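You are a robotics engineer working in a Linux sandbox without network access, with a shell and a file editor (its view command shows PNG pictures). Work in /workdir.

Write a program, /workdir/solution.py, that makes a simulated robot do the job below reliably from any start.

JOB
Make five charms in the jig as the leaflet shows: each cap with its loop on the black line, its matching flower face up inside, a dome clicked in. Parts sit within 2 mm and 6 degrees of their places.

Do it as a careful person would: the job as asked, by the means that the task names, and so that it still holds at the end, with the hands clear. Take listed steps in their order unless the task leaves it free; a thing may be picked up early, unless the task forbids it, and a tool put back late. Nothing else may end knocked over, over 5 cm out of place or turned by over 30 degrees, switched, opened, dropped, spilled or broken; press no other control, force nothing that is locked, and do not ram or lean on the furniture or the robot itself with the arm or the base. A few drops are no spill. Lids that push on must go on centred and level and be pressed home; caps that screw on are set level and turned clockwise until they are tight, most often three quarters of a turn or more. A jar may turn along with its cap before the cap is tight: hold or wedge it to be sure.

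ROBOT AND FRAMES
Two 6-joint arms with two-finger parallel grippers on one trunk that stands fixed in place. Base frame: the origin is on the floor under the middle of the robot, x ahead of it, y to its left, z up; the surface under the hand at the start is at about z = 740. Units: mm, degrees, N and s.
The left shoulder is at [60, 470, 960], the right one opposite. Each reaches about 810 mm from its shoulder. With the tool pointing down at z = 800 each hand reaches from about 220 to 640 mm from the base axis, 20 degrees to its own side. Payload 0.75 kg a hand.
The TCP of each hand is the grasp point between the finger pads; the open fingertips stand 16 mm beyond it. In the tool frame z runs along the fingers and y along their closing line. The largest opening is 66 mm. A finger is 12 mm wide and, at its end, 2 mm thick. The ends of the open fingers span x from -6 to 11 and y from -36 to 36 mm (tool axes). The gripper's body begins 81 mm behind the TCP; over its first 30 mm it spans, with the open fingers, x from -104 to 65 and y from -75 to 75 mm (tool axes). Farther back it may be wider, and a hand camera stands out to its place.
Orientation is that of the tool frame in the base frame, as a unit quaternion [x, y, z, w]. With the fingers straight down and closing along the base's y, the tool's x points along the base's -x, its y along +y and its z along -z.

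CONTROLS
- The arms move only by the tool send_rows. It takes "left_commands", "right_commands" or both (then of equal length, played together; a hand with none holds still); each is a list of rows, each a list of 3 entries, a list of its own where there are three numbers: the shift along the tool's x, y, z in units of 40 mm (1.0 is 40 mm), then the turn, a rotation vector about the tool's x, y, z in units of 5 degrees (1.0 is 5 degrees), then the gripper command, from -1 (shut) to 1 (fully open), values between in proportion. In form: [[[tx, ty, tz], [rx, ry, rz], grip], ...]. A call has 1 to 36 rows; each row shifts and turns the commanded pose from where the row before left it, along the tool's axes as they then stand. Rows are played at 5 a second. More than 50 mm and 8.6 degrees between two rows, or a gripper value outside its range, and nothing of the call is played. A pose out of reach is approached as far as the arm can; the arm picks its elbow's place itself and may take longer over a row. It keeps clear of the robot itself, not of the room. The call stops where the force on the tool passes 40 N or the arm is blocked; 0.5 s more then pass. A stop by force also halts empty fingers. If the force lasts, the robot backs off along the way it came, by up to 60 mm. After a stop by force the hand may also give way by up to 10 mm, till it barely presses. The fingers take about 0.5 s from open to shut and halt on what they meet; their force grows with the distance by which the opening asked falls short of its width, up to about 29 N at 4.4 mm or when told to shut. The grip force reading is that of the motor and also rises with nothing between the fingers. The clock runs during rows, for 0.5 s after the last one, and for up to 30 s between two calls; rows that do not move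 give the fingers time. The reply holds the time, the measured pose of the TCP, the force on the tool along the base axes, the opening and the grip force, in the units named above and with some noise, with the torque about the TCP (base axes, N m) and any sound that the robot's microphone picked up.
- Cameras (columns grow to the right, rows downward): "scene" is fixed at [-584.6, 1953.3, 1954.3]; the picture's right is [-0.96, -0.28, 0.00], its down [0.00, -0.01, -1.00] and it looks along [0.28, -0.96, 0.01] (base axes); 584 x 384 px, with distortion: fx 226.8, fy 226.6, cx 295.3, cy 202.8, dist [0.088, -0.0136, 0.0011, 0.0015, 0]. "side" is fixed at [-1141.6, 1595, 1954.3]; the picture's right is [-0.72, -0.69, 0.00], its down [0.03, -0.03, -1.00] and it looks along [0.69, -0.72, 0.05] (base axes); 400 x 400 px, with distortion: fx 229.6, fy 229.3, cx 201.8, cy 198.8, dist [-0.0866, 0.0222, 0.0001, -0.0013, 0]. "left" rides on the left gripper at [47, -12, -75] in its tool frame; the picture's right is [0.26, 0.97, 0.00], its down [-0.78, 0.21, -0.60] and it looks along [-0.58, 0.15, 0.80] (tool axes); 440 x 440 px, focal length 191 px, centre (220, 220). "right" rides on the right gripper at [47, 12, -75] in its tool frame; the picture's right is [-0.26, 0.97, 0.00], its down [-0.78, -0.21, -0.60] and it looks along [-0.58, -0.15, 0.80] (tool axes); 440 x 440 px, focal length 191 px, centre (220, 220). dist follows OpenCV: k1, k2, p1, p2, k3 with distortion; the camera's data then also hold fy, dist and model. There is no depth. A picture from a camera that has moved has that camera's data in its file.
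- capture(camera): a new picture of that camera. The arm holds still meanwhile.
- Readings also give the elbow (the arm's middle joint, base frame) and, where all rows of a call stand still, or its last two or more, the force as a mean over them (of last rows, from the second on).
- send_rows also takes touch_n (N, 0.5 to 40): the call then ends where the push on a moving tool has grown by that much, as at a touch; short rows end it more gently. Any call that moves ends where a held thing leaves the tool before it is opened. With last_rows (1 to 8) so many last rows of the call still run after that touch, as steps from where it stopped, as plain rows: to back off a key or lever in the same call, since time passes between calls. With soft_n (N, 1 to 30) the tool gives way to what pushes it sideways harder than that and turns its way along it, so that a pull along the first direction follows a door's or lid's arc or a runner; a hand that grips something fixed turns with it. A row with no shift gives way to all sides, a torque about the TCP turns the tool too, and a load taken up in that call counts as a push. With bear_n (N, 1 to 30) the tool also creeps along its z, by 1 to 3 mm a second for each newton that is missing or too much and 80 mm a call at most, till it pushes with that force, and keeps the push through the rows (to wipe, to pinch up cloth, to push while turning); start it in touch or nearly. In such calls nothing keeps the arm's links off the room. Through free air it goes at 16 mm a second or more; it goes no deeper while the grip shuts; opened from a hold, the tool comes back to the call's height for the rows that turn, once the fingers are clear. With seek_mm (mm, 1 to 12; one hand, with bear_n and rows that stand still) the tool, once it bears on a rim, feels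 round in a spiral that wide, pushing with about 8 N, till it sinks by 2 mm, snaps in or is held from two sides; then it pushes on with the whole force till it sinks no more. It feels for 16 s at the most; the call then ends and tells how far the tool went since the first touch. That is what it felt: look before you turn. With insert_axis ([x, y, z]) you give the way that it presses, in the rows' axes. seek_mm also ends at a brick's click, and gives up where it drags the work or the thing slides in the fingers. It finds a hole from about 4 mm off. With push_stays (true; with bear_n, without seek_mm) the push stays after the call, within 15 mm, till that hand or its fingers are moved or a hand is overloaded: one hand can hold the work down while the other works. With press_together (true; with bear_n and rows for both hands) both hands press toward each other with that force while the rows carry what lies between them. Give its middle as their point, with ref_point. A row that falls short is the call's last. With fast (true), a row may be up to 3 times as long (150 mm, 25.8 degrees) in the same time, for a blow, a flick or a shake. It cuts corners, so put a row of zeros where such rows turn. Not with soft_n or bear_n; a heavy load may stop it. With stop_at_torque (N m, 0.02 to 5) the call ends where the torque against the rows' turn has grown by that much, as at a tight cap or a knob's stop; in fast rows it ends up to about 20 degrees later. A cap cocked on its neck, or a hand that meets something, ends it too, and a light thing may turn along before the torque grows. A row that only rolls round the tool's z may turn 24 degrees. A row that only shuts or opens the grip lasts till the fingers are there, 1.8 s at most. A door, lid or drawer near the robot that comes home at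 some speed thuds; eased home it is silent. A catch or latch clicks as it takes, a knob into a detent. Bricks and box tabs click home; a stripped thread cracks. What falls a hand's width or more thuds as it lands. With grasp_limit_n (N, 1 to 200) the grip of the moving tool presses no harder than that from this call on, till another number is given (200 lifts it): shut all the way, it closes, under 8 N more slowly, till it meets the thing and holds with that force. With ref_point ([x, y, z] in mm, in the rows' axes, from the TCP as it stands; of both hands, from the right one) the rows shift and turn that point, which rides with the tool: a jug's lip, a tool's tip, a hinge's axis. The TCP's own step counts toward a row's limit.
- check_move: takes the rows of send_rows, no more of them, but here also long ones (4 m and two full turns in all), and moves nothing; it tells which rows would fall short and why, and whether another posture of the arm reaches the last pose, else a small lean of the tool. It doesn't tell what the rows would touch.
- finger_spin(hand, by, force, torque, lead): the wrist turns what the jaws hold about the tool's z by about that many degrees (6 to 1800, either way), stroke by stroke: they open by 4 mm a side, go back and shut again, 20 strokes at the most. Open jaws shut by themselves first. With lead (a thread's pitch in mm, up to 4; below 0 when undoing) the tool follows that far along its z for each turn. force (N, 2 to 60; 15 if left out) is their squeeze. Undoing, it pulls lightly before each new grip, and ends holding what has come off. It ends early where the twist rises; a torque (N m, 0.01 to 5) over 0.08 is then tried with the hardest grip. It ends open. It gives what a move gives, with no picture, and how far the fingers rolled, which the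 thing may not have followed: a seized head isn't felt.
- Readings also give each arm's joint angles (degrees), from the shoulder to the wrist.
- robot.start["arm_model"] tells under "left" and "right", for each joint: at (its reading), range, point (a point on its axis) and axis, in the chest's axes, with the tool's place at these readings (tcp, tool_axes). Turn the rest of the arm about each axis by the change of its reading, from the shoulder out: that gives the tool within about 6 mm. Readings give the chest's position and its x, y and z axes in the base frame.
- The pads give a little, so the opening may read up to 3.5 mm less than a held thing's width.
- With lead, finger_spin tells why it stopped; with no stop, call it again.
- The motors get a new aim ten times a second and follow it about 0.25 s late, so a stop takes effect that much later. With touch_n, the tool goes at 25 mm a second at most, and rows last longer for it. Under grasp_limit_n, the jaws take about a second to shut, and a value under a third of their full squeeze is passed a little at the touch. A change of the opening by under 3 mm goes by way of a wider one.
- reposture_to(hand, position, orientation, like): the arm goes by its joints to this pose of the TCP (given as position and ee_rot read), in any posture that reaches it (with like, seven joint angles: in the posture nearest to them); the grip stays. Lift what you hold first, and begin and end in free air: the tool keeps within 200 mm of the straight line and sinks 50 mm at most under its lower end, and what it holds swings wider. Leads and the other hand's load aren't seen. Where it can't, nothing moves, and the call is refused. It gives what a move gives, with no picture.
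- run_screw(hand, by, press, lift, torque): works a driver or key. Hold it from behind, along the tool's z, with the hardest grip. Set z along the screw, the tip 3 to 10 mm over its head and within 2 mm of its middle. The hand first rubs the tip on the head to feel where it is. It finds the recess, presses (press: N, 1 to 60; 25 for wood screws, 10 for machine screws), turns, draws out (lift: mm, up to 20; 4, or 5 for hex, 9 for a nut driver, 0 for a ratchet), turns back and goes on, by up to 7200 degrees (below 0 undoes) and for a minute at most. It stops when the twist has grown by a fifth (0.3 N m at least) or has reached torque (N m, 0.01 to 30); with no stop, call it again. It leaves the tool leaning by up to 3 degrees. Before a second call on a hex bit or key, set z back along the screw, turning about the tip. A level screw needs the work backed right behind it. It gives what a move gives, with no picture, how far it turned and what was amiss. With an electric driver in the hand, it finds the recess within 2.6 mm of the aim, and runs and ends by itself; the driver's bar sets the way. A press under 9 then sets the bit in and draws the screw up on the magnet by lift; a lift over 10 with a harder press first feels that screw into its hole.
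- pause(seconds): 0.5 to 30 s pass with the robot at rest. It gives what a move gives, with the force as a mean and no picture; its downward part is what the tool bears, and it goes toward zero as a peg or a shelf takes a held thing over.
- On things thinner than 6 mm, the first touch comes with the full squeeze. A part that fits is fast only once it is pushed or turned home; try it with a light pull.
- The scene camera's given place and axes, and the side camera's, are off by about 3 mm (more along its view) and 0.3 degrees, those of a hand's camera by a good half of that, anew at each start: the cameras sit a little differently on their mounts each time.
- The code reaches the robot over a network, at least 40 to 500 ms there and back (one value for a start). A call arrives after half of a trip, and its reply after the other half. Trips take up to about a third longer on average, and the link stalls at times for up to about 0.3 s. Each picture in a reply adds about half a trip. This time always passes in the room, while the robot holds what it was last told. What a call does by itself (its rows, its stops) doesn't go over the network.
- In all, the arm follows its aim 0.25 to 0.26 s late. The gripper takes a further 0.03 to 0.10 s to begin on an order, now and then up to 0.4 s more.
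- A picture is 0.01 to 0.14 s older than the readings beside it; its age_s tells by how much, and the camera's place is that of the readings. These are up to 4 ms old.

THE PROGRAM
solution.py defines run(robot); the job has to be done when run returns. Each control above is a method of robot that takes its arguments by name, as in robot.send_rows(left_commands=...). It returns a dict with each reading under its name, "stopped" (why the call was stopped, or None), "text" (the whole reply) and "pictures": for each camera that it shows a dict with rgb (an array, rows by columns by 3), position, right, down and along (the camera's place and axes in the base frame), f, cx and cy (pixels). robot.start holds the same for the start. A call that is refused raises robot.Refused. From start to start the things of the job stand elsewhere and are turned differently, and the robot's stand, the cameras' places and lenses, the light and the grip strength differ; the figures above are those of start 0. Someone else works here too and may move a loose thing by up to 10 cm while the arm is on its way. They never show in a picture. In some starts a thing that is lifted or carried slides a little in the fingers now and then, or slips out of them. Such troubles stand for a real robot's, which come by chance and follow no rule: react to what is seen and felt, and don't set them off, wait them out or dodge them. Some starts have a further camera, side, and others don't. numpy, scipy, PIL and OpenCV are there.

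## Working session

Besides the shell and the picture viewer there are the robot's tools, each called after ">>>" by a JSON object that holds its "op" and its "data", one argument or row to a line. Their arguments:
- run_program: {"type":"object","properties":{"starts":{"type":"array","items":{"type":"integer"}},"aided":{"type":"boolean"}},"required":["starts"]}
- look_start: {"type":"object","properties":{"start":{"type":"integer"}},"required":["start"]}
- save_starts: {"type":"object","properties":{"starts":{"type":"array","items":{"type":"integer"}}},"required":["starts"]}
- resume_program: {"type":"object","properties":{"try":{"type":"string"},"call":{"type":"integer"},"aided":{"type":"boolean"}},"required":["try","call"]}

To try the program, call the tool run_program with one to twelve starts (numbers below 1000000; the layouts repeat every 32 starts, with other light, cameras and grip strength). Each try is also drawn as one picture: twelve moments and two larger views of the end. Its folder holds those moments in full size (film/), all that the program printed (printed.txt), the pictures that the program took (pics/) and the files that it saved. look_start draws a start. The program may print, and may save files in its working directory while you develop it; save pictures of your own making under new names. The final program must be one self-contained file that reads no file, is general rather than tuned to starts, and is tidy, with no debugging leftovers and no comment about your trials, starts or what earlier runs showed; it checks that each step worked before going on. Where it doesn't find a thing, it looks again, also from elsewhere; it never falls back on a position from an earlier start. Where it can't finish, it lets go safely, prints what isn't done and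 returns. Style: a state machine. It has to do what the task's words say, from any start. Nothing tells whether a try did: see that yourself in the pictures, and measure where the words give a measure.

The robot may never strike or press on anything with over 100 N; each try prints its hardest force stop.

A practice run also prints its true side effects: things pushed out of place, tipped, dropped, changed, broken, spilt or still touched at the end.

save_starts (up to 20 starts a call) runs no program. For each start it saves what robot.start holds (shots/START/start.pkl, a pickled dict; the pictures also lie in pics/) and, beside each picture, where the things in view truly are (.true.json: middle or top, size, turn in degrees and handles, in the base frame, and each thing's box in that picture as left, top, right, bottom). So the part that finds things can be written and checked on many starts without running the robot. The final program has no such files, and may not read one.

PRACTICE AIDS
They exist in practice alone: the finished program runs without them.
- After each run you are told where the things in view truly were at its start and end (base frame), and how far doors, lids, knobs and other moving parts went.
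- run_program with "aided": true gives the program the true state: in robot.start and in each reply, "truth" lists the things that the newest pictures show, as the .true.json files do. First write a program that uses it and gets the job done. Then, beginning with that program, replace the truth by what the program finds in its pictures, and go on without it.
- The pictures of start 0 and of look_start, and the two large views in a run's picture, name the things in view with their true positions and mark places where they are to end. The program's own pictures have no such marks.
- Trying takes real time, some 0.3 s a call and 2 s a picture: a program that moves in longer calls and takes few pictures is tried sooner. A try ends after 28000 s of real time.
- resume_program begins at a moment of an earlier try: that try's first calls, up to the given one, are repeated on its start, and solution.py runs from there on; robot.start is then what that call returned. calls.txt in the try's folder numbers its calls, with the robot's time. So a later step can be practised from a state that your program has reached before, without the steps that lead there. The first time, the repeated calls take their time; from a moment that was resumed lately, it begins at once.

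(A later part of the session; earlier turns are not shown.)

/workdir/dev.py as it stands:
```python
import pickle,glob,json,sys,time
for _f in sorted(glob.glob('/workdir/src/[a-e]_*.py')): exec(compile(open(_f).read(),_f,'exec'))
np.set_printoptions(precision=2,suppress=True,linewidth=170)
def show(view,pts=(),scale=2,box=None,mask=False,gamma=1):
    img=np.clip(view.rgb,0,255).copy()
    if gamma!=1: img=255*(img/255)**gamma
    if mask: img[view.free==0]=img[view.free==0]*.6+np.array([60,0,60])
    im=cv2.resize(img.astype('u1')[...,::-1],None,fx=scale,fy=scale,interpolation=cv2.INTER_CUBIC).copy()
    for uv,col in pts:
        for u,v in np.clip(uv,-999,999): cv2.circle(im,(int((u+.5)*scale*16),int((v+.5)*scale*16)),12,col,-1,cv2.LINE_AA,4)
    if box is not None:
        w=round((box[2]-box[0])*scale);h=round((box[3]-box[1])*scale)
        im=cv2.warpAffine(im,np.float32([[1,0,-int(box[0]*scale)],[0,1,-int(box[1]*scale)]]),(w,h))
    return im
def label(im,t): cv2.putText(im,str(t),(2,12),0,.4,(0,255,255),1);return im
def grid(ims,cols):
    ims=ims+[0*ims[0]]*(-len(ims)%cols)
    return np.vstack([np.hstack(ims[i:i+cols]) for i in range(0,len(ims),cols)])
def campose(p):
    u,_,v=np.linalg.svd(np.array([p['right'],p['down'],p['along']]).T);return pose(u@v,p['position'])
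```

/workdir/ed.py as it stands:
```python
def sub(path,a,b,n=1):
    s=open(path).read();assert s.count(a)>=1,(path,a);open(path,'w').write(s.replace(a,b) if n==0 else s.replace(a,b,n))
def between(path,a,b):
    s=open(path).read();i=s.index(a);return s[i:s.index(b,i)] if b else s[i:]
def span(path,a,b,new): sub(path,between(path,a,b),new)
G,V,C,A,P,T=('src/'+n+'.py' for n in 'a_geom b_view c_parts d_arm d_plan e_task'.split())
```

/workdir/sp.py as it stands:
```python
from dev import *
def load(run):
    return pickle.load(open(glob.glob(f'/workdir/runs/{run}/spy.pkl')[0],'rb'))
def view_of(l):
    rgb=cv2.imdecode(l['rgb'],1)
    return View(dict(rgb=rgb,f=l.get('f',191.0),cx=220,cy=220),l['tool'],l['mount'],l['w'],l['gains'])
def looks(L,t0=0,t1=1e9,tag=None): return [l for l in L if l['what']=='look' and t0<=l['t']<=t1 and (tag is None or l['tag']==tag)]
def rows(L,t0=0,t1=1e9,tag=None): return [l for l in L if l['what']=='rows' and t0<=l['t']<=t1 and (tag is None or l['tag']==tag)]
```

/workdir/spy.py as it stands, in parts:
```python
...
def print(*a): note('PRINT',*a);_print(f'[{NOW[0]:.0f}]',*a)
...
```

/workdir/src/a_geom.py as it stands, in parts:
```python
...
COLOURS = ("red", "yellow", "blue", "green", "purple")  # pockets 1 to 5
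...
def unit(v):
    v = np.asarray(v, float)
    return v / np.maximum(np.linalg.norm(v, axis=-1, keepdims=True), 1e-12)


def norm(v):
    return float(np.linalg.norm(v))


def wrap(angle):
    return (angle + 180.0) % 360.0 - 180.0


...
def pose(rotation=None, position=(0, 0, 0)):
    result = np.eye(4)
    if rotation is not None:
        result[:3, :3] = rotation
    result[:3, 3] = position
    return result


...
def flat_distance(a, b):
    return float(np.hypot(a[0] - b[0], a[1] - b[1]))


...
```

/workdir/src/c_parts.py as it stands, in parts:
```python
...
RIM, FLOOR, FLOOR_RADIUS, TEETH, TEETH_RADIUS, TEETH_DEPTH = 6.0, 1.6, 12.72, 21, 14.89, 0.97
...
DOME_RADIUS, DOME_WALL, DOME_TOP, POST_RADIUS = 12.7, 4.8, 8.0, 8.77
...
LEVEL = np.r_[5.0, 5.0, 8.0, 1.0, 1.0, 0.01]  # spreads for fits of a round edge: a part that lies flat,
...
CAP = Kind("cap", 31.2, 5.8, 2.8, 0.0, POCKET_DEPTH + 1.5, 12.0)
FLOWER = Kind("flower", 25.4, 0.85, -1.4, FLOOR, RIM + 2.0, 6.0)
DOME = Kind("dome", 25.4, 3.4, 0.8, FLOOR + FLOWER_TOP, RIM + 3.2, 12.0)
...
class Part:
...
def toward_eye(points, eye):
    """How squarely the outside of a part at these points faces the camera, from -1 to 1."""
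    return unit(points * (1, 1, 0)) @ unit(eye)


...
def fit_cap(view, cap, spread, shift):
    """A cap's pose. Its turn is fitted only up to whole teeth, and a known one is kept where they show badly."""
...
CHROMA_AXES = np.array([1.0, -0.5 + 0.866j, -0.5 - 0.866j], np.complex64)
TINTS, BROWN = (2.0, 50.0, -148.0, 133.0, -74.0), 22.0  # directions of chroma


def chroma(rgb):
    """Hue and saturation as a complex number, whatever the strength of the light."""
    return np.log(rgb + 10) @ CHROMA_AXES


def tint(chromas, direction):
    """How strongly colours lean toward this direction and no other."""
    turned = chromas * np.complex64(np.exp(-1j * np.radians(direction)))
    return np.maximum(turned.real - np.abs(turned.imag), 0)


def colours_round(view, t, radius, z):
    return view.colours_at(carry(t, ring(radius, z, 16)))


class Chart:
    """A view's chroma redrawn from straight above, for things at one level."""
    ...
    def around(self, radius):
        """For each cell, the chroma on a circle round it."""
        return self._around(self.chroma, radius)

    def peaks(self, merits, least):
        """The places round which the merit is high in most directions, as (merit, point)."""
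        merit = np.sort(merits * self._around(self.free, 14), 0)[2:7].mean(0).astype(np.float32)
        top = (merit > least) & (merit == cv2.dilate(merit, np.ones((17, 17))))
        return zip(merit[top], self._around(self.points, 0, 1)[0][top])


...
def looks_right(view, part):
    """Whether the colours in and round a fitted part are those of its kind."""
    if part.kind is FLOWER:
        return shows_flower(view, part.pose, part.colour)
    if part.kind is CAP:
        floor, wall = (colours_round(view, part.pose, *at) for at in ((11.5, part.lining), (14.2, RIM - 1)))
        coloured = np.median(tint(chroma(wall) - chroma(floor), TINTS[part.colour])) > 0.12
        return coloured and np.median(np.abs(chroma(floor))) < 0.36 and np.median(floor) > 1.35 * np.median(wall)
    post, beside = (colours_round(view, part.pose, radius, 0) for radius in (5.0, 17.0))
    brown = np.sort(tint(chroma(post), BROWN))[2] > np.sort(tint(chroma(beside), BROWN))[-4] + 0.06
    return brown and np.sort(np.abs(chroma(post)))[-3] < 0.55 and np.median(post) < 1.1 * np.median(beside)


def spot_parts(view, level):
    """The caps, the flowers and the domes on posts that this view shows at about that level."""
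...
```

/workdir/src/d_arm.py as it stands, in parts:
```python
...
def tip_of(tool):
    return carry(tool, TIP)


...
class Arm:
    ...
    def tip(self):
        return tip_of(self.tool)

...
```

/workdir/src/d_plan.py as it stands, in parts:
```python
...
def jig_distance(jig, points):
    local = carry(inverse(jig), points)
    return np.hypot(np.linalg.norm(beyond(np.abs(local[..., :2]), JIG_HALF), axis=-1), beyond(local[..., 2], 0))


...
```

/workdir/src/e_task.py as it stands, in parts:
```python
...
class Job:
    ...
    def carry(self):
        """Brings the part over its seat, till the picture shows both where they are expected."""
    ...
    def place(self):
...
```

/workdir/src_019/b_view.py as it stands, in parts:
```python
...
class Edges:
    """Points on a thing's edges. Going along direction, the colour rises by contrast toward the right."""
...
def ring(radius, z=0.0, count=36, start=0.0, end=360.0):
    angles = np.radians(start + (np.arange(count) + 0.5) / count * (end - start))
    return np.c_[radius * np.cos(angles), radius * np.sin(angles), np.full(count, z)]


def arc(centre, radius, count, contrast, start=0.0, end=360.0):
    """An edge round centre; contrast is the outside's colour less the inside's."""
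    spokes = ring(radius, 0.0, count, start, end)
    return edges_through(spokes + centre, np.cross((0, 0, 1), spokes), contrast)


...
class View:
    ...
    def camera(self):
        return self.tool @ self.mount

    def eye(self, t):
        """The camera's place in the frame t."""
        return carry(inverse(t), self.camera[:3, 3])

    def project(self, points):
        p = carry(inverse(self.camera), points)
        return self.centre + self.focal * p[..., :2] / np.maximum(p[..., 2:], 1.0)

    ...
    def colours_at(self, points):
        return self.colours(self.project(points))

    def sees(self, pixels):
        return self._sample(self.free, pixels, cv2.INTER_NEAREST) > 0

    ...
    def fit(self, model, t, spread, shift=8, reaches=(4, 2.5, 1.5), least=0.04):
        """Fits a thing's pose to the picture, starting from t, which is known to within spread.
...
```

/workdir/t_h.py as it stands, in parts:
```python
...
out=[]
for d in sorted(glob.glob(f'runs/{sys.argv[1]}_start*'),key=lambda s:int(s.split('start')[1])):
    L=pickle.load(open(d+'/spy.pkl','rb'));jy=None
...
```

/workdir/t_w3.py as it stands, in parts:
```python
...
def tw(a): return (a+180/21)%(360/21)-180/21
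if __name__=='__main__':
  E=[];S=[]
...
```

```bash
cd /workdir && cat t_tri.py t_col.py t_g.py t_f.py; ls runs | sed 's/_.*//' | sort | uniq -c | tail -12; ls runs/020_start96; for r in runs/020_*; do echo $r; grep -v "^ " $r/printed.txt | head -8 | cut -c1-110; done
```

```text
from sp import *
def tri(rays):
    A=sum(w*(np.eye(3)-np.outer(d,d)) for o,d,w in rays);b=sum(w*(np.eye(3)-np.outer(d,d))@o for o,d,w in rays);p=np.linalg.solve(A,b)
    return p,np.sqrt(np.mean([norm(np.cross(p-o,d))**2 for o,d,w in rays]))
ALL=[]
for d in sorted(glob.glob('runs/020_start*')):
    L=pickle.load(open(d+'/spy.pkl','rb'));LK=[l for l in L if l['what']=='look'];cal=Calibration();out=''
    G=[i for i,l in enumerate(LK[:-1]) if l['tag']=='approach' and LK[i+1]['tag']=='grasp' and l['footing']<0 and l['kind']==sys.argv[1]]
    for i in G:
        l=LK[i];cal.state=l['cal'];P=l['part'];rays=[];zs=[];zd=[]
        kind={'dome':DOME,'flower':FLOWER,'cap':CAP}[l['kind']];h={'dome':0,'flower':FLOWER_TOP,'cap':FLOOR}[l['kind']]
        for m in LK[max(0,i-60):i+1]:
            if m['side']!=l['side']: continue
            T=cal.tool(m['side'],m['q']);eye=(T@m['mount'])[:3,3]
            if norm(eye-P[:3,3])>230: continue
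            v=view_of(dict(m,tool=T))
            if not v.sees(v.project(carry(P,ring(12,0,8)))).all(): continue
            f=v.fit({'dome':post_model,'flower':flower_model,'cap':floor_model(l['pocket'])}[l['kind']],P,LEVEL,6,(3,2,1.5,1.5))
            if f.support<.75 or flat_distance(f.pose[:3,3],P[:3,3])>8: continue
            c=f.pose[:3,3]+(0,0,h);rays.append((eye,unit(c-eye),1/norm(c-eye)**2));zs.append(f.pose[2,3])
            if m is l and kind is DOME: zd=fit_dome(v,f.pose,np.r_[1,1,4.]).pose[2,3]
        if len(rays)<4: continue
        p,res=tri(rays);p2,_=tri(rays[-2:])
        ALL.append((zs[-2]-p[2]+h,zs[-1]-p[2]+h,p2[2]-p[2],(zd-p[2]) if np.size(zd) else 0,res))
        out+=f" |{p[2]-h:.1f} n{len(rays)} r{res:.1f}: {ALL[-1][0]:+.1f} {ALL[-1][1]:+.1f} t{ALL[-1][2]:+.1f} o{ALL[-1][3]:+.1f}"
    if sys.argv[1]=='dome': print(d[14:],out)
ALL=np.array(ALL);print(len(ALL),ALL.mean(0),ALL.std(0),abs(ALL).max(0))
from sp import *
import os
if not os.path.exists('capcol.pkl'):
  S=[]
  for d in sorted(glob.glob('runs/020_start*')+glob.glob('runs/019_start*')):
    L=pickle.load(open(d+'/spy.pkl','rb'))
    for l in L:
        if l['what']!='look' or l['tag'] not in('approach','search') or l['kind']!='cap' or l['part'] is None or l['footing']>0 or l['flower']: continue
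        nm=COLOURS[l['pocket']]+' charm cap'
        if not [x for x in l['truth'] or [] if x[0]==nm and flat_distance(x[1],l['part'][:3,3])<20 and x[3]<10]: continue
        v=view_of(l);c=l['pocket'];r=v.fit(floor_model(c),l['part'],LEVEL,10,(4,3,2))
        if r.support<.9: continue
        S.append((c,l['footing'],np.array([colours_round(v,r.pose,*at) for at in ((9,FLOOR),(11.5,FLOOR),(13.2,3),(13.7,4),(14.2,5),(14.8,5.5),(20,RIM))]),toward_eye(ring(14,5,16),v.eye(r.pose))))
  pickle.dump(S,open('capcol.pkl','wb'))
S=pickle.load(open('capcol.pkl','rb'))
def med(z): return np.median(z.real)+1j*np.median(z.imag)
def old(C,e): return med(chroma(C[4])-chroma(C[1])),np.median(C[1])/np.median(C[4])
def dark(k):
    def f(C,e):
        w=C[2:6];w=w[np.argmin(w.sum(-1),0),np.arange(16)];fl=med(chroma(C[0]))
        return med(chroma(w)-fl-k*(chroma(C[6])-fl)),np.median(C[0].min(-1))/np.median(w.min(-1))
    return f
for name,f in (('old',old),('dark0',dark(0)),('dark.25',dark(.25)),('dark.4',dark(.4))):
    print(name)
    for c in range(5):
        o=''
        for foot in (-8,0):
            z=[f(C,e) for k,ft,C,e in S if k==c and ft==foot]
            if not z: continue
            r=np.array([b for a,b in z]);z=np.array([a for a,b in z]);a=wrap(np.degrees(np.angle(z))-TINTS[c])
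            o+=f"   n{len(z)} ang {a.min():.0f} {np.median(a):.0f} {a.max():.0f} mag {abs(z).min():.2f} {np.median(abs(z)):.2f} ratio {r.min():.1f}"
        print('  ',COLOURS[c],o)
from sp import *
import sys
L=load(sys.argv[1]);t0,t1=float(sys.argv[2]),float(sys.argv[3]);ims=[]
for l in L:
    if not t0<=l['t']<=t1: continue
    if l['what']=='note': print('      #',l['text']);continue
    tip=tip_of(l['tool'])
    s=' '.join(f"{x[0][:12]} {np.array(x[1])} {x[2]} t{x[3]}" for x in l['truth'] or [] if 'jig' not in x[0] and flat_distance(x[1],tip)<35)
    if l['what']=='rows': print(f"{l['t']:.1f} {l['side'][0]} {l['tag'][:5]} tip {tip.round(1)} hd {heading_of(l['tool']):.0f} w {l['w']} f {l['f'].round(0)} {s} {' '.join(x for x in l['text'].splitlines() if 'heard' in x)}")
    else:
        print(f"{l['t']:.1f} LOOK {s}");v=view_of(l);pts=[]
        if l['held'] is not None: pts=[(v.project(carry(l['tool']@l['held'],ring(12.7,0,24))),(255,255,0))]
        elif l['part'] is not None: pts=[(v.project(carry(l['part'],ring(12.7,0,24))),(0,255,0))]
        ims.append(label(show(v,pts,1.5,(90,20,350,280)),f"{l['t']:.0f} {l['tag']}"))
if ims: cv2.imwrite('v/a.png',grid(ims[:8],4))
from sp import *
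import sys
L=load(sys.argv[1]);ims=[]
for l in looks(L,float(sys.argv[2]),float(sys.argv[3]))[:int(sys.argv[4]) if len(sys.argv)>4 else 8]:
    v=view_of(l);ps=spot_parts(v,757)
    pts=[(v.project(np.array([x[1]])),(0,0,255)) for x in l['truth'] or [] if 'jig' not in x[0]]+[(v.project(carry(p.pose,ring(18,0,24))),(0,255,0)) for p in ps]
    ims.append(label(show(v,pts,1,mask=True),f"{l['t']:.0f} {l['side']} {l['tag']} tip{tip_of(l['tool']).round(0)} lean {np.degrees(np.arcsin(-l['tool'][2,0])):.0f}"))
cv2.imwrite('v/a.png',grid(ims,4))
      1 009
      3 010
      1 011
      1 012
      1 013
      1 014
      3 015
     12 016
      1 017
      2 018
     12 019
     12 020
calls.txt
film
film.png
notes.txt
pics
printed.txt
solution.py
spy.pkl
runs/020_start101
[828] Blue cap: its loop is 4 degrees off the line.
[874] All five charms are made.
sim 873.9 real 1407 cpu 29 calls 423 looks 134
runs/020_start103
[589] Green flower: it isn't to be seen.
[684] Green flower: it isn't to be seen.
[761] Purple flower: the fingers don't get round it.
[808] Yellow dome: it isn't where it was seen.
[840] Yellow dome: the fingers don't get round it.
[867] Yellow dome: the fingers don't get round it.
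[877] Yellow dome: it isn't where it was seen.
[882] Yellow dome: it lies out of reach.
runs/020_start108
[113] Red cap: it isn't where it was seen.
[176] Red flower: the right arm was stopped in row 16 (right hand): the held thing left the tool; the commande
[188] Red flower: it isn't where it was seen.
[396] Blue cap: its loop is 17 degrees off the line.
[644] Yellow dome: the right arm was stopped in row 4 (right hand): the held thing left the tool; the commande
[653] Yellow dome: it isn't where it was seen.
[661] Yellow dome: it isn't where it was seen.
[686] Yellow dome: the fingers don't get round it.
runs/020_start111
[604] Purple flower: the fingers don't get round it.
[854] All five charms are made.
sim 854.1 real 1354 cpu 24 calls 425 looks 121
runs/020_start112
[380] Blue cap: the right arm was stopped in row 8 (right hand): the held thing left the tool; the commanded p
[556] Yellow flower: the left arm was stopped in row 11 (left hand): the held thing left the tool; the command
[897] All five charms are made.
sim 896.8 real 1379 cpu 31 calls 426 looks 133
runs/020_start114
[453] Green cap: it isn't where it was seen.
[476] Green cap: it isn't where it was seen.
[499] Green cap: it isn't where it was seen.
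[532] Green cap: it isn't where it was seen.
[566] Green cap: it isn't where it was seen.
[600] Green cap: it isn't where it was seen.
[634] Green cap: it isn't where it was seen.
[658] Green cap: it isn't where it was seen.
runs/020_start120
[291] Blue cap: the left arm was stopped in row 4 (left hand): the held thing left the tool; the commanded pos
[616] Green dome: the fingers missed it.
[636] Green dome: it isn't where it was seen.
[660] Green dome: it isn't where it was seen.
[669] Green dome: it isn't where it was seen.
[691] Green dome: the fingers don't get round it.
[700] Green dome: it isn't where it was seen.
[711] Green dome: it isn't where it was seen.
runs/020_start122
[461] Green cap: it isn't where it was seen.
[966] All five charms are made.
sim 966.1 real 1382 cpu 42 calls 431 looks 139
runs/020_start123
[646] Purple flower: the hand doesn't come to rest over its place.
[713] Yellow cap: its loop is 7 degrees off the line.
[839] Purple dome: it isn't where it was seen.
[866] Purple dome: the fingers missed it.
[876] Purple dome: it isn't where it was seen.
[887] Purple dome: it isn't where it was seen.
[894] Purple dome: it isn't where it was seen.
[902] Purple dome: it isn't where it was seen.
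runs/020_start127
[498] Purple cap: the left arm was stopped in row 10 (left hand): the held thing left the tool; the commanded 
[846] Purple dome: it isn't where it was seen.
[866] Purple dome: it isn't where it was seen.
[887] Purple dome: it isn't where it was seen.
[900] Purple dome: it isn't where it was seen.
[910] Purple dome: it isn't where it was seen.
[920] Purple dome: it isn't where it was seen.
[953] Purple dome: the fingers missed it.
runs/020_start96
[442] Purple flower: the left arm was stopped in row 7 (left hand): the held thing left the tool; the commande
[450] Purple flower: it isn't where it was seen.
[458] Purple flower: it isn't where it was seen.
[466] Purple flower: it isn't where it was seen.
[475] Purple flower: it isn't where it was seen.
[498] Purple flower: the fingers missed it.
[616] Purple flower: it isn't to be seen.
[703] Purple flower: it isn't to be seen.
runs/020_start98
[663] Purple flower: the fingers missed it.
[700] Purple flower: the left arm was stopped in row 18 (left hand): the held thing left the tool; the command
[1010] All five charms are made.
sim 1009.7 real 1460 cpu 28 calls 412 looks 129
```

```bash
cd /workdir && cat > t_sl.py <<'E'
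from sp import *
for d in sorted(glob.glob('runs/0[12][06789]_start*')):
    try: L=pickle.load(open(d+'/spy.pkl','rb'))
    except Exception: continue
    n=0
    for i,l in enumerate(L):
        if l['what']=='note' and l['text'].startswith('> grasp'): n+=1;what=l['text'][8:]
        if l['what']=='rows' and l['stopped'] and 'left the tool' in l['stopped']:
            col,kind=what.split();nm={'cap':col+' charm cap','flower':col,'dome':'dome'}[kind];tip=tip_of(l['tool'])
            found=None
            for m in L[i+1:]:
                if m['what']=='look' and m.get('truth'):
                    c=[x for x in m['truth'] if nm in x[0] and (kind!='flower' or 'disc' in x[0])]
                    if c: found=min(c,key=lambda x:flat_distance(x[1],tip));break
            print(d[5:],'grasp#',n,what,l['tag'],'tip',tip.round(0),'->',None if not found else (np.array(found[1]).round(0),found[3]))
E
python3 t_sl.py; cat runs/020_start96/notes.txt | head -5; python3 - <<'E'
from sp import *
L=load('020_start96');print([l for l in L if l['what']=='look' and l['truth']][5]['truth'])
E
cat shots/0/pics/*left*.true.json 2>/dev/null | head -c 1500; ls shots/0 shots/0/pics
```

```text
019_start11 grasp# 6 blue cap carry tip [443. -53. 790.] -> (array([330.,  -6., 743.]), 0)
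019_start21 grasp# 7 purple cap set_down tip [272. -81. 786.] -> (array([270., -65., 743.]), 0)
019_start5 grasp# 13 green flower carry tip [528. -91. 789.] -> (array([537., -97., 750.]), 0)
020_start108 grasp# 3 red flower carry tip [ 527. -122.  790.] -> (array([ 533., -122.,  776.]), 2)
020_start108 grasp# 16 yellow dome grasp tip [ 584. -229.  765.] -> (array([ 587., -228.,  761.]), 0)
020_start112 grasp# 8 blue cap carry tip [312.  17. 798.] -> (array([312.,  21., 743.]), 0)
020_start112 grasp# 12 yellow flower carry tip [432. -93. 792.] -> (array([441., -76., 750.]), 0)
020_start120 grasp# 6 blue cap place tip [442. -72. 776.] -> (array([438., -73., 768.]), 3)
020_start127 grasp# 11 purple cap carry tip [384. -20. 894.] -> (array([366., -27., 743.]), 0)
020_start96 grasp# 12 purple flower carry tip [571.  41. 799.] -> (array([568.,  39., 756.]), 27)
020_start98 grasp# 14 purple flower carry tip [460.  54. 798.] -> (array([456.,  49., 750.]), 0)
   0.0 > wake red cap
   5.2 > calibrate red cap
  35.3 > calibrate red cap
  71.2 > choose red cap
  71.2 > search red cap
[('charm jig', [405.0, 74.0, 759.0], 180.0, 3), ('red charm cap', [538.0, 182.0, 760.0], -55.0, 0), ('red flower disc', [580.0, -85.0, 758.0], 90.0, 0), ('yellow charm cap', [468.0, 164.0, 760.0], -110.0, 0), ('blue charm cap', [537.0, 247.0, 760.0], -140.0, 0), ('blue flower disc', [580.0, -145.0, 758.0], -130.0, 0), ('green charm cap', [468.0, 290.0, 760.0], -75.0, 0), ('green flower disc', [580.0, -25.0, 758.0], -60.0, 0), ('purple charm cap', [467.0, 230.0, 760.0], -30.0, 0), ('purple flower disc', [580.0, 35.0, 758.0], 10.0, 0), ('glass dome', [465.0, -277.0, 761.0], 90.0, 0), ('glass dome', [535.0, -300.0, 761.0], 90.0, 0)]
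{"time_s": 0.0, "things": [{"name": "charm jig", "centre": [405.0, 74.0, 759.0], "size": [280.0, 72.0, 22.0], "yaw": 180.0, "tilt": 3, "foot_top_z": [740.0, 778.0], "box": [151, 20, 222, 211]}, {"name": "red charm cap", "centre": [538.0, 182.0, 760.0], "size": [32.0, 39.0, 6.0], "yaw": -55.0, "tilt": 0, "foot_top_z": [757.0, 763.0], "box": [211, 204, 225, 217]}, {"name": "yellow charm cap", "centre": [468.0, 164.0, 760.0], "size": [32.0, 39.0, 6.0], "yaw": -110.0, "tilt": 0, "foot_top_z": [757.0, 763.0], "box": [212, 174, 228, 190]}, {"name": "yellow flower disc", "centre": [580.0, 95.0, 758.0], "size": [25.0, 25.0, 2.0], "yaw": 160.0, "tilt": 0, "foot_top_z": [757.0, 759.0], "box": [173, 211, 184, 220]}, {"name": "blue charm cap", "centre": [537.0, 248.0, 760.0], "size": [32.0, 39.0, 6.0], "yaw": -140.0, "tilt": 0, "foot_top_z": [757.0, 763.0], "box": [238, 210, 254, 221]}, {"name": "blue flower disc", "centre": [580.0, -145.0, 758.0], "size": [25.0, 25.0, 2.0], "yaw": -130.0, "tilt": 0, "foot_top_z": [757.0, 759.0]}, {"name": "green charm cap", "centre": [468.0, 290.0, 760.0], "size": [32.0, 39.0, 6.0], "yaw": -75.0, "tilt": 0, "foot_top_z": [757.0, 763.0], "box": [268, 188, 281, 203]}, {"name": "purple charm cap", "centre": [467.0, 230.0, 760.0], "size": [32.0, 39.0, 6.0], "yaw": -30.0, "tilt": 0, "foot_top_z": [757.0, 763.0], "box": [241, 181, 256, 195]}, {"name": "purple flower disc", "centre": [580.0, 35.0, 758.0], "size": [25.0, 25.0, 2.0], "yaw": 10.0, "tilt": 0, "fooshots/0:
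pics
start.pkl

shots/0/pics:
000_left.json
000_left.png
000_left.true.json
000_right.json
000_right.png
000_right.true.json
000_scene.json
000_scene.png
000_scene.true.json
000_side.json
000_side.png
000_side.true.json
```

View /workdir/runs/020_start111/film.png

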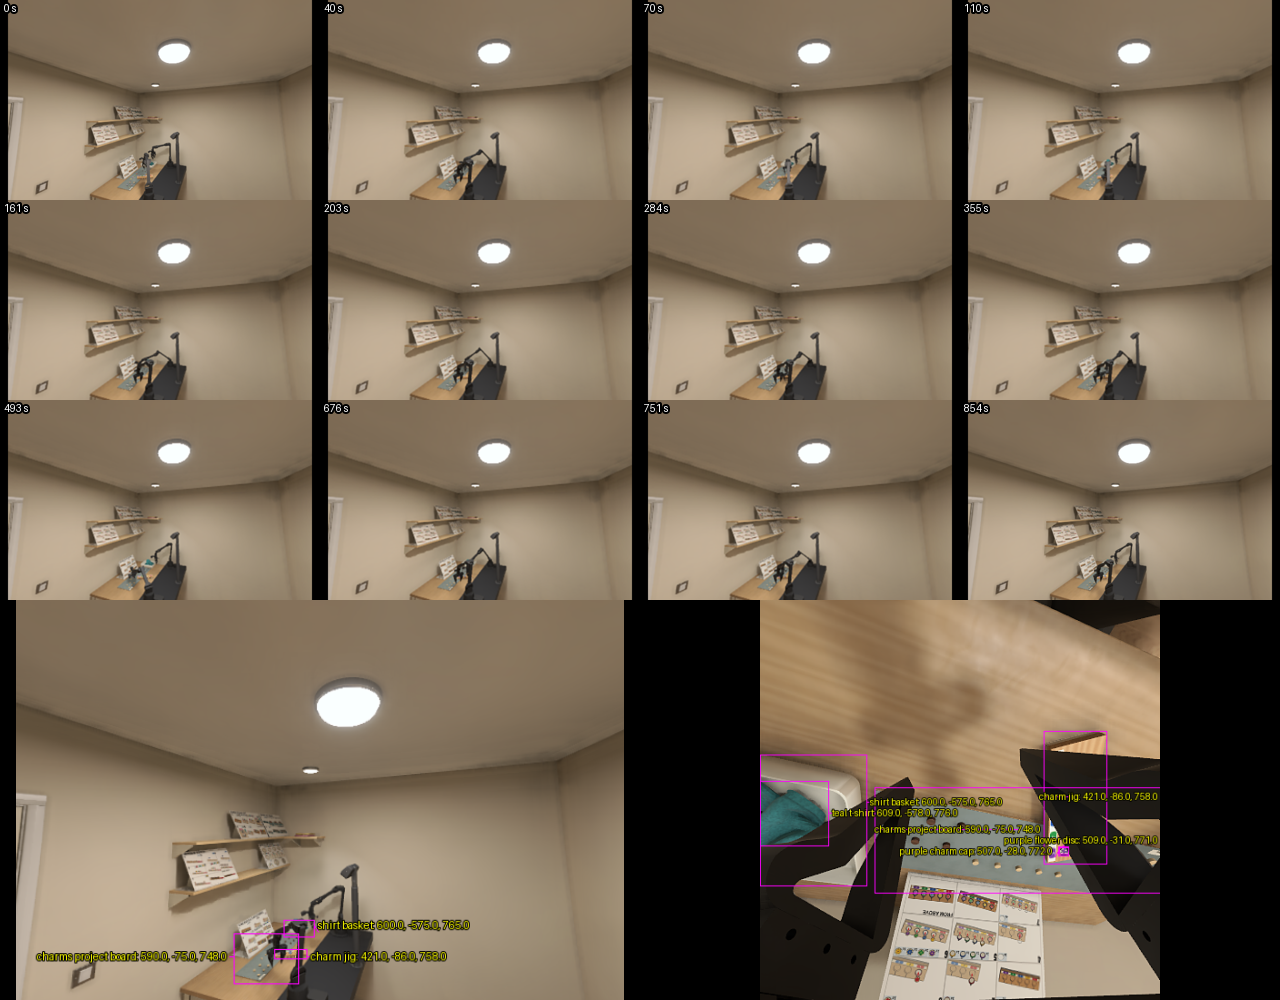

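```bash
cd /workdir && nproc && cp -r src src_020 && python3 - <<'E'
from ed import *
span(C,'''        floor, wall = (colours_round(view, part.pose, *at) for at in ((11.5, part.lining), (14.2, RIM - 1)))''','''    post, beside =''','''        floor, behind = colours_round(view, part.pose, 10.5, part.lining), colours_round(view, part.pose, 20.0, RIM)
        walls = np.array([colours_round(view, part.pose, *at) for at in ((13.2, 3), (13.7, 4), (14.2, 5), (14.8, 5.5))])
        wall, pale = walls[np.argmin(walls.sum(-1), 0), np.arange(len(floor))], middling(chroma(floor))
        own = middling(chroma(wall) - pale - BLEED * (chroma(behind) - pale))
        return (abs(wrap(np.degrees(np.angle(own)) - TINTS[part.colour])) < TINT_WIDTHS[part.colour] and abs(own) > 0.14
                and abs(pale) < 0.4 and np.median(floor.min(-1)) > 2 * np.median(wall.min(-1)))
''')
sub(C,'''# directions of chroma
''','''# directions of chroma
TINT_WIDTHS = (24.0, 28.0, 40.0, 48.0, 38.0)
BLEED = 0.4  # how much of the background's colour runs into a cap's thin wall
''')
sub(C,'''def colours_round(''','''def middling(chromas):
    return np.median(chromas.real) + 1j * np.median(chromas.imag)


def colours_round(''')
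E
cat > t_sp.py <<'E'
from sp import *
from multiprocessing import Pool
import collections
if len(sys.argv)>2: exec(open(sys.argv[2]).read())
def one(d):
    L=pickle.load(open(d+'/spy.pkl','rb'));out=[];fp=[];off=None;orig=None
    for n,l in enumerate([l for l in L if l['what']=='look']):
        if l['tag'] not in('approach','search') or not l['truth']: continue
        J=[x for x in l['truth'] if 'jig' in x[0]]
        if J and l['jig'] is not None:
            o=l['jig'][:3,3]-np.array(J[0][1])-(0,0,10)
            if norm(o)<22: off=o
        if off is None: continue
        v=view_of(l);T=[x for x in l['truth'] if 'jig' not in x[0]]
        low=[x for x in T if x[1][2]<747]
        ps=spot_parts(v,757+off[2])
        if low: ps+=spot_parts(v,740+off[2])
        for x in T:
            p=np.array(x[1])+off;k=CAP if 'cap' in x[0] else FLOWER if 'disc' in x[0] else DOME
            if x[1][2]>763 or x[3]>10 or not v.sees(v.project(p+ring(19,0,12))).all() or unit(v.camera[:3,3]-p)[2]<.65 or norm(v.camera[:3,3]-p)>230: continue
            if jig_distance(l['jig'],p)<30: continue
            col=None if k is DOME else COLOURS.index(x[0].split()[0])
            out.append((k.name,col,x[1][2]<752,any(q.kind is k and q.colour==col and flat_distance(q.place,p)<16 for q in ps),d,l['t']))
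        for q in ps:
            if q.kind is not DOME and not any(COLOURS[q.colour] in x[0] and flat_distance(q.place,np.array(x[1])+off)<22 for x in T) and -15<q.place[2]-740<60 and jig_distance(l['jig'],q.place)>3: fp.append((d[5:],round(l['t']),q.kind.name,COLOURS[q.colour],q.place.round(0),round(q.merit,2)))
    return out,fp
if __name__=='__main__':
    R=Pool(4).map(one,sorted(glob.glob(f'runs/{sys.argv[1]}_start*')));c=collections.defaultdict(list)
    for o,f in R:
        for x in o: c[x[0],-1 if x[1] is None else x[1],x[2]].append(x[3])
    print(' '.join(f"{k[0]}{k[1]}{'low' if k[2] else ''}:{sum(v)}/{len(v)}" for k,v in sorted(c.items())))
    F=sum((f for o,f in R),[]);print(len(F),'false');[print(x) for x in F[:10]]
    pickle.dump(R,open('sp_res.pkl','wb'))
E
time python3 t_sp.py 020
```

```text
2
cap0:30/30 cap0low:18/18 cap1:29/29 cap1low:14/14 cap2:48/48 cap2low:17/17 cap3:30/30 cap3low:21/52 cap4:49/50 cap4low:11/11 dome-1:375/415 dome-1low:0/6 flower0:21/21 flower1:15/15 flower2:58/58 flower3:15/15 flower4:11/11 flower4low:5/5
4 false
('020_start108', 870, 'flower', 'yellow', array([477., -64., 750.]), 0.55)
('020_start122', 476, 'cap', 'purple', array([541., 177., 732.]), 0.16)
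('020_start122', 578, 'flower', 'yellow', array([588., 123., 749.]), 0.26)
('020_start96', 276, 'flower', 'yellow', array([534., 251., 752.]), 0.26)
real	2m13.899s
user	3m46.266s
sys	0m14.282s
```

```bash
cd /workdir && grep -n "BLEED" src/c_parts.py && cat > t_sp2.py <<'E'
from sp import *
import collections
R=pickle.load(open('sp_res.pkl','rb'));kind,col,low=sys.argv[1],eval(sys.argv[2]),eval(sys.argv[3])
miss=collections.defaultdict(list)
for o,f in R:
    for x in o:
        if x[0]==kind and x[1]==col and x[2]==low and not x[3]: miss[x[4]].append(x[5])
print({k[5:]:len(v) for k,v in miss.items()});ims=[]
for d,ts in miss.items():
    L=pickle.load(open(d+'/spy.pkl','rb'))
    for t in sorted(set(ts))[::max(1,len(set(ts))//4)][:4]:
        l=[l for l in L if l['what']=='look' and l['t']==t][0];v=view_of(l)
        J=[x for m in L if m['what']=='look' and m['t']<=t and m['truth'] and m['jig'] is not None for x in [(m['jig'][:3,3]-np.array(y[1])-(0,0,10)) for y in m['truth'] if 'jig' in y[0]] if norm(x)<22][-1]
        ps=spot_parts(v,757+J[2])+spot_parts(v,740+J[2])
        for x in l['truth']:
            if not (('dome' in x[0]) if kind=='dome' else COLOURS[col] in x[0] and 'cap' in x[0]): continue
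            p=np.array(x[1])+J
            if x[1][2]>763 or any(flat_distance(q.place,p)<16 for q in ps) or not v.sees(v.project(p+ring(19,0,12))).all() or unit(v.camera[:3,3]-p)[2]<.65 or norm(v.camera[:3,3]-p)>230: continue
            u=v.project(p);r=191*26/norm(v.camera[:3,3]-p)*1.1
            ims.append(label(cv2.resize(show(v,[],4,(u[0]-r,u[1]-r,u[0]+r,u[1]+r)),(150,150)),f"{d[14:]} {t:.0f} d{norm(v.camera[:3,3]-p):.0f}"))
cv2.imwrite('v/a.png',grid(ims[:32],8))
E
python3 t_sp2.py cap 3 True; cp v/a.png v/b.png; python3 t_sp2.py dome None False; python3 -c "
import cv2,numpy as np
cv2.imwrite('v/a.png',np.vstack([cv2.imread('v/b.png'),cv2.imread('v/a.png')]))"
```

```text
194:BLEED = 0.4  # how much of the background's colour runs into a cap's thin wall
260:        own = middling(chroma(wall) - pale - BLEED * (chroma(behind) - pale))
{'020_start114': 26, '020_start122': 5}
{'020_start103': 15, '020_start114': 9, '020_start120': 4, '020_start123': 6, '020_start127': 5, '020_start98': 1}
```

View /workdir/v/a.png

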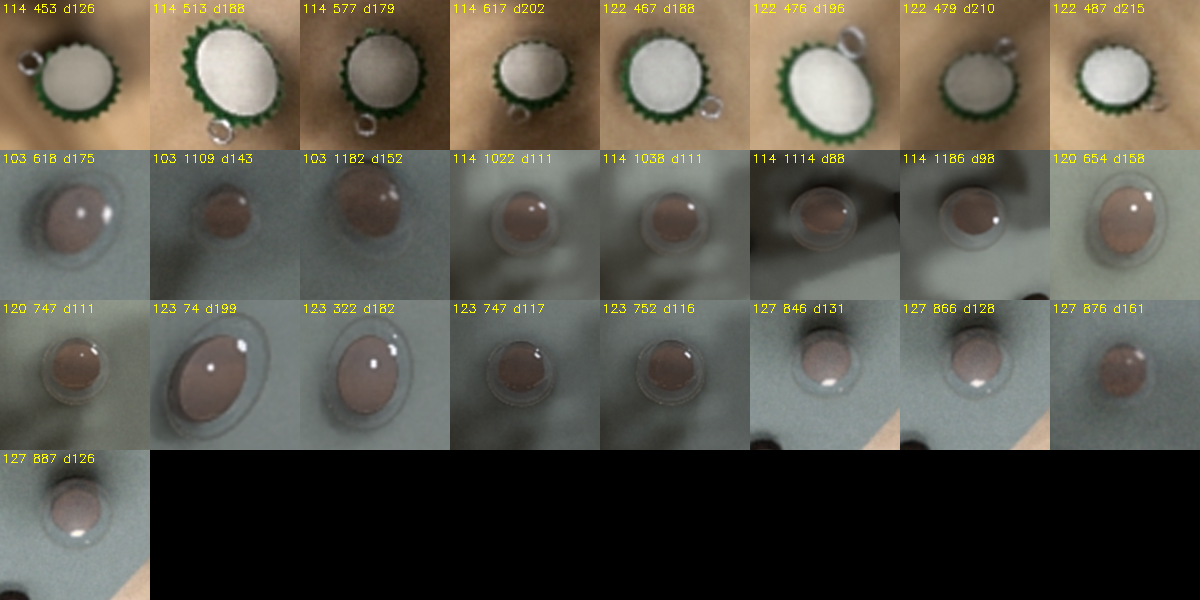

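```bash
cd /workdir && cat > t_mk.py <<'E'
# collects small labelled cases: (kind, colour, low, view record, place in my frame)
from sp import *
S=[]
for d in sorted(glob.glob('runs/020_start*')+glob.glob('runs/019_start*')):
    L=pickle.load(open(d+'/spy.pkl','rb'));off=None
    for l in [l for l in L if l['what']=='look']:
        if l['tag'] not in('approach','search') or not l['truth']: continue
        J=[x for x in l['truth'] if 'jig' in x[0]]
        if J and l['jig'] is not None:
            o=l['jig'][:3,3]-np.array(J[0][1])-(0,0,10)
            if norm(o)<22: off=o
        if off is None: continue
        v=view_of(l);things=[]
        for x in l['truth']:
            if 'jig' in x[0]: continue
            p=np.array(x[1])+off;k='cap' if 'cap' in x[0] else 'flower' if 'disc' in x[0] else 'dome'
            if x[1][2]>763 or x[3]>10 or not v.sees(v.project(p+ring(19,0,12))).all() or unit(v.camera[:3,3]-p)[2]<.65 or norm(v.camera[:3,3]-p)>230 or jig_distance(l['jig'],p)<30: continue
            things.append((k,None if k=='dome' else COLOURS.index(x[0].split()[0]),x[1][2]<752,p))
        if things: S.append((d[5:],{k:l[k] for k in ('rgb','tool','mount','w','gains','t','side','q','cal','tag')},things,off))
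pickle.dump(S,open('cases.pkl','wb'));print(len(S))
E
python3 t_mk.py; cat > t_c1.py <<'E'
from sp import *
import collections
S=pickle.load(open('cases.pkl','rb'));res=collections.defaultdict(list)
for d,l,things,off in S:
    T=[x for x in things if x[0]=='cap' and x[2]]
    if not T: continue
    v=view_of(l);ch=Chart(v,740+off[2]);middle=ch.around(5.5);walls,outside=[ch.around(r)-middle for r in (12,14,16.5)],ch.around(22)-middle
    for k,c,low,p in T:
        dr=TINTS[c];o=[]
        for wall in (np.max([tint(w,dr) for w in walls],0)-.4*tint(outside,dr),np.max([tint(w-.4*outside,dr) for w in walls],0),np.max([tint(w-.6*outside,dr) for w in walls],0)):
            pk=[(m,q) for m,q in ch.peaks(wall*(np.abs(middle)<.4),.01) if flat_distance(q,p)<14]
            o.append(max([m for m,q in pk],default=0))
        if pk:
            part=Part(CAP,c,pose(None,max(pk,key=lambda x:x[0])[1]-(0,0,4)));f=fit_cap(v,part,LEVEL,4);part.pose=f.pose;o+=[f.support,looks_right(v,part)]
        else: o+=[0,0]
        res[c].append(o)
for c,r in sorted(res.items()): r=np.array(r,float);print(COLOURS[c],len(r),'min',r.min(0),'10%',np.percentile(r,10,axis=0),'med',np.median(r,0),'ok',r[:,4].mean())
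E
python3 t_c1.py
```

```text
1136
red 26 min [0.35 0.32 0.29 0.94 1.  ] 10% [0.5  0.47 0.41 0.96 1.  ] med [0.61 0.57 0.51 0.99 1.  ] ok 1.0
yellow 24 min [0.46 0.46 0.42 0.86 1.  ] 10% [0.53 0.53 0.49 0.9  1.  ] med [0.62 0.62 0.57 0.96 1.  ] ok 1.0
blue 31 min [0.12 0.24 0.31 0.91 1.  ] 10% [0.21 0.32 0.38 0.95 1.  ] med [0.29 0.4  0.46 0.98 1.  ] ok 1.0
green 69 min [0. 0. 0. 0. 0.] 10% [0.03 0.07 0.08 0.94 1.  ] med [0.12 0.2  0.21 0.98 1.  ] ok 0.9710144927536232
purple 24 min [0.12 0.17 0.13 0.86 1.  ] 10% [0.17 0.18 0.15 0.9  1.  ] med [0.27 0.26 0.22 0.96 1.  ] ok 1.0
```

```bash
cd /workdir && cat > t_c1.py <<'E'
from sp import *
import collections
S=pickle.load(open('cases.pkl','rb'));res=collections.defaultdict(list)
def tint2(z,dr,k):
    t=z*np.complex64(np.exp(-1j*np.radians(dr)));return np.maximum(t.real-k*np.abs(t.imag),0)
for d,l,things,off in S:
    T=[x for x in things if x[0]=='cap' and x[2] and x[1]>1]
    if not T: continue
    v=view_of(l);ch=Chart(v,740+off[2]);middle=ch.around(5.5);outside=ch.around(22)-middle
    W={r:ch.around(r)-middle for r in (12,13.5,14,15,16.5)}
    for k,c,low,p in T:
        dr=TINTS[c];o=[]
        for rs,b,kk in (((12,14,16.5),.45,1),((12,14,16.5),.45,.5),((12,13.5,15,16.5),.45,.5),((12,13.5,15,16.5),.6,.5)):
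            wall=np.max([tint2(W[r]-b*outside,dr,kk) for r in rs],0)
            pk=list(ch.peaks(wall*(np.abs(middle)<.4),.01))
            o.append(max([m for m,q in pk if flat_distance(q,p)<14],default=0));o.append(sum(m>.1 for m,q in pk))
        if o[4]<.1: print(d,l['t'],c,np.array(o),norm(v.camera[:3,3]-p).__round__())
        res[c].append(o)
for c,r in sorted(res.items()): r=np.array(r,float);print(COLOURS[c],len(r),'min',r.min(0)[::2],'10%',np.percentile(r,10,axis=0)[::2],'med',np.median(r,0)[::2],'peaks',r.mean(0)[1::2])
E
python3 t_c1.py
```

```text
020_start114 583.6 3 [0.04 0.   0.07 0.   0.09 0.   0.11 1.  ] 202
020_start114 731.7 3 [0 0 0 0 0 0 0 0] 134
020_start114 739.7 3 [0.   0.   0.01 0.   0.01 0.   0.02 0.  ] 124
020_start122 479.0 3 [0.06 0.   0.08 0.   0.08 0.   0.09 0.  ] 210
020_start122 487.0 3 [0.03 0.   0.06 0.   0.08 0.   0.09 0.  ] 215
blue 31 min [0.26 0.31 0.31 0.35] 10% [0.34 0.38 0.41 0.45] med [0.42 0.47 0.52 0.56] peaks [1.13 1.16 1.16 1.16]
green 69 min [0. 0. 0. 0.] 10% [0.07 0.1  0.12 0.13] med [0.21 0.24 0.26 0.26] peaks [0.88 0.9  0.93 0.94]
purple 24 min [0.16 0.19 0.21 0.21] 10% [0.18 0.22 0.25 0.24] med [0.25 0.3  0.31 0.31] peaks [1. 1. 1. 1.]
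```

```bash
cd /workdir && cat > t_c2.py <<'E'
from sp import *
import collections
S=pickle.load(open('cases.pkl','rb'));res=collections.defaultdict(list)
def tri(rays):
    A=sum(w*(np.eye(3)-np.outer(d,d)) for o,d,w in rays);b=sum(w*(np.eye(3)-np.outer(d,d))@o for o,d,w in rays);return np.linalg.solve(A,b)
def mk(contrast,lim=.15):
    e=arc((0,0,0),POST_RADIUS,48,np.array(contrast,float))
    return lambda v,t:(lambda eye:e[toward_eye(e.points,eye*(1,1,0))<lim])
def adaptive(v,t):
    e=arc((0,0,0),POST_RADIUS,48,np.ones(3));ins=np.median(v.colours_at(carry(t,ring(5,0,12))),0)
    c=v.colours_at(carry(t,e.points*1.28))-ins;e=Edges(e.points,e.directions,c/(np.abs(c).sum(1,keepdims=True)+1))
    return lambda eye:e[toward_eye(e.points,eye*(1,1,0))<.15]
V={'old':(mk((.5,1,1)),.04),'gb':(mk((0,1,1)),.04),'-.5':(mk((-.5,1,1)),.03),'-1':(mk((-1,1,1)),.025),'-2':(mk((-2,1,1)),.015),'-1all':(mk((-1,1,1),2),.025)}
G=collections.defaultdict(list);pk=[]
for d,l,things,off in S:
    T=[x for x in things if x[0]=='dome' and not x[2]]
    if not T or d[:3]!='020': continue
    v=view_of(l);ch=Chart(v,757+off[2]);P=list(ch.peaks(tint(ch.around(4),BROWN)-tint(ch.around(16),BROWN),.02))
    for k,c,low,p in T:
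        q=[x for x in P if flat_distance(x[1],p)<14];pk.append(max([m for m,_ in q],default=0))
        if not q: continue
        t=pose(None,max(q,key=lambda x:x[0])[1]);o={}
        for name,(m,least) in V.items(): o[name]=v.fit(m(v,t),t,LEVEL,4,(3,2,1.5,1.5),least)
        r=o['-1'].pose;o['ad']=v.fit(adaptive(v,r),r,LEVEL,0,(2,1.5,1.5))
        G[d,l['side'],tuple((p-off).round(-1))].append((v.camera[:3,3],o,looks_right(v,Part(DOME,None,r))))
print('peak',np.percentile(pk,(0,1,2,5,10,50)));print('looks',np.mean([x[2] for g in G.values() for x in g]))
for name in list(V)+['ad']:
    sup=[x[1][name].support for g in G.values() for x in g];dz=[];lat=[]
    for g in G.values():
        if len(g)<4: continue
        rays=[(e,unit(o[name].pose[:3,3]-e),1/norm(o[name].pose[:3,3]-e)**2) for e,o,_ in g];p=tri(rays)
        for (e,d_,w),x in zip(rays,g):
            if w>1/135**2: dz.append(x[1][name].pose[2,3]-p[2]);lat.append(norm(np.cross(p-e,d_)))
    print(name,'support',np.percentile(sup,(0,1,5,10,50)),'dz',len(dz),np.array([np.mean(dz),np.std(dz),np.abs(dz).max()]),'lat',np.percentile(lat,(50,90,100)))
E
python3 t_c2.py
```

```text
peak [0.08 0.13 0.13 0.16 0.18 0.23]
looks 0.9855421686746988
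old support [0.5  0.69 0.85 0.85 1.  ] dz 121 [0.65 1.56 5.19] lat [0.29 0.64 3.61]
gb support [0.41 0.73 0.85 0.88 1.  ] dz 121 [0.7  1.46 5.09] lat [0.26 0.57 1.96]
-.5 support [0.63 0.78 0.88 0.92 1.  ] dz 121 [0.6  1.37 5.03] lat [0.26 0.61 1.93]
-1 support [0.73 0.85 0.89 0.92 1.  ] dz 121 [0.47 1.23 4.38] lat [0.26 0.59 1.9 ]
-2 support [0.7  0.82 0.92 0.96 1.  ] dz 114 [0.08 1.09 3.52] lat [0.25 0.61 1.68]
-1all support [0.52 0.58 0.62 0.67 0.85] dz 119 [0.48 2.96 8.07] lat [0.34 0.8  2.65]
ad support [0.62 0.73 0.85 0.88 1.  ] dz 123 [0.49 1.58 5.69] lat [0.27 0.55 1.99]
```

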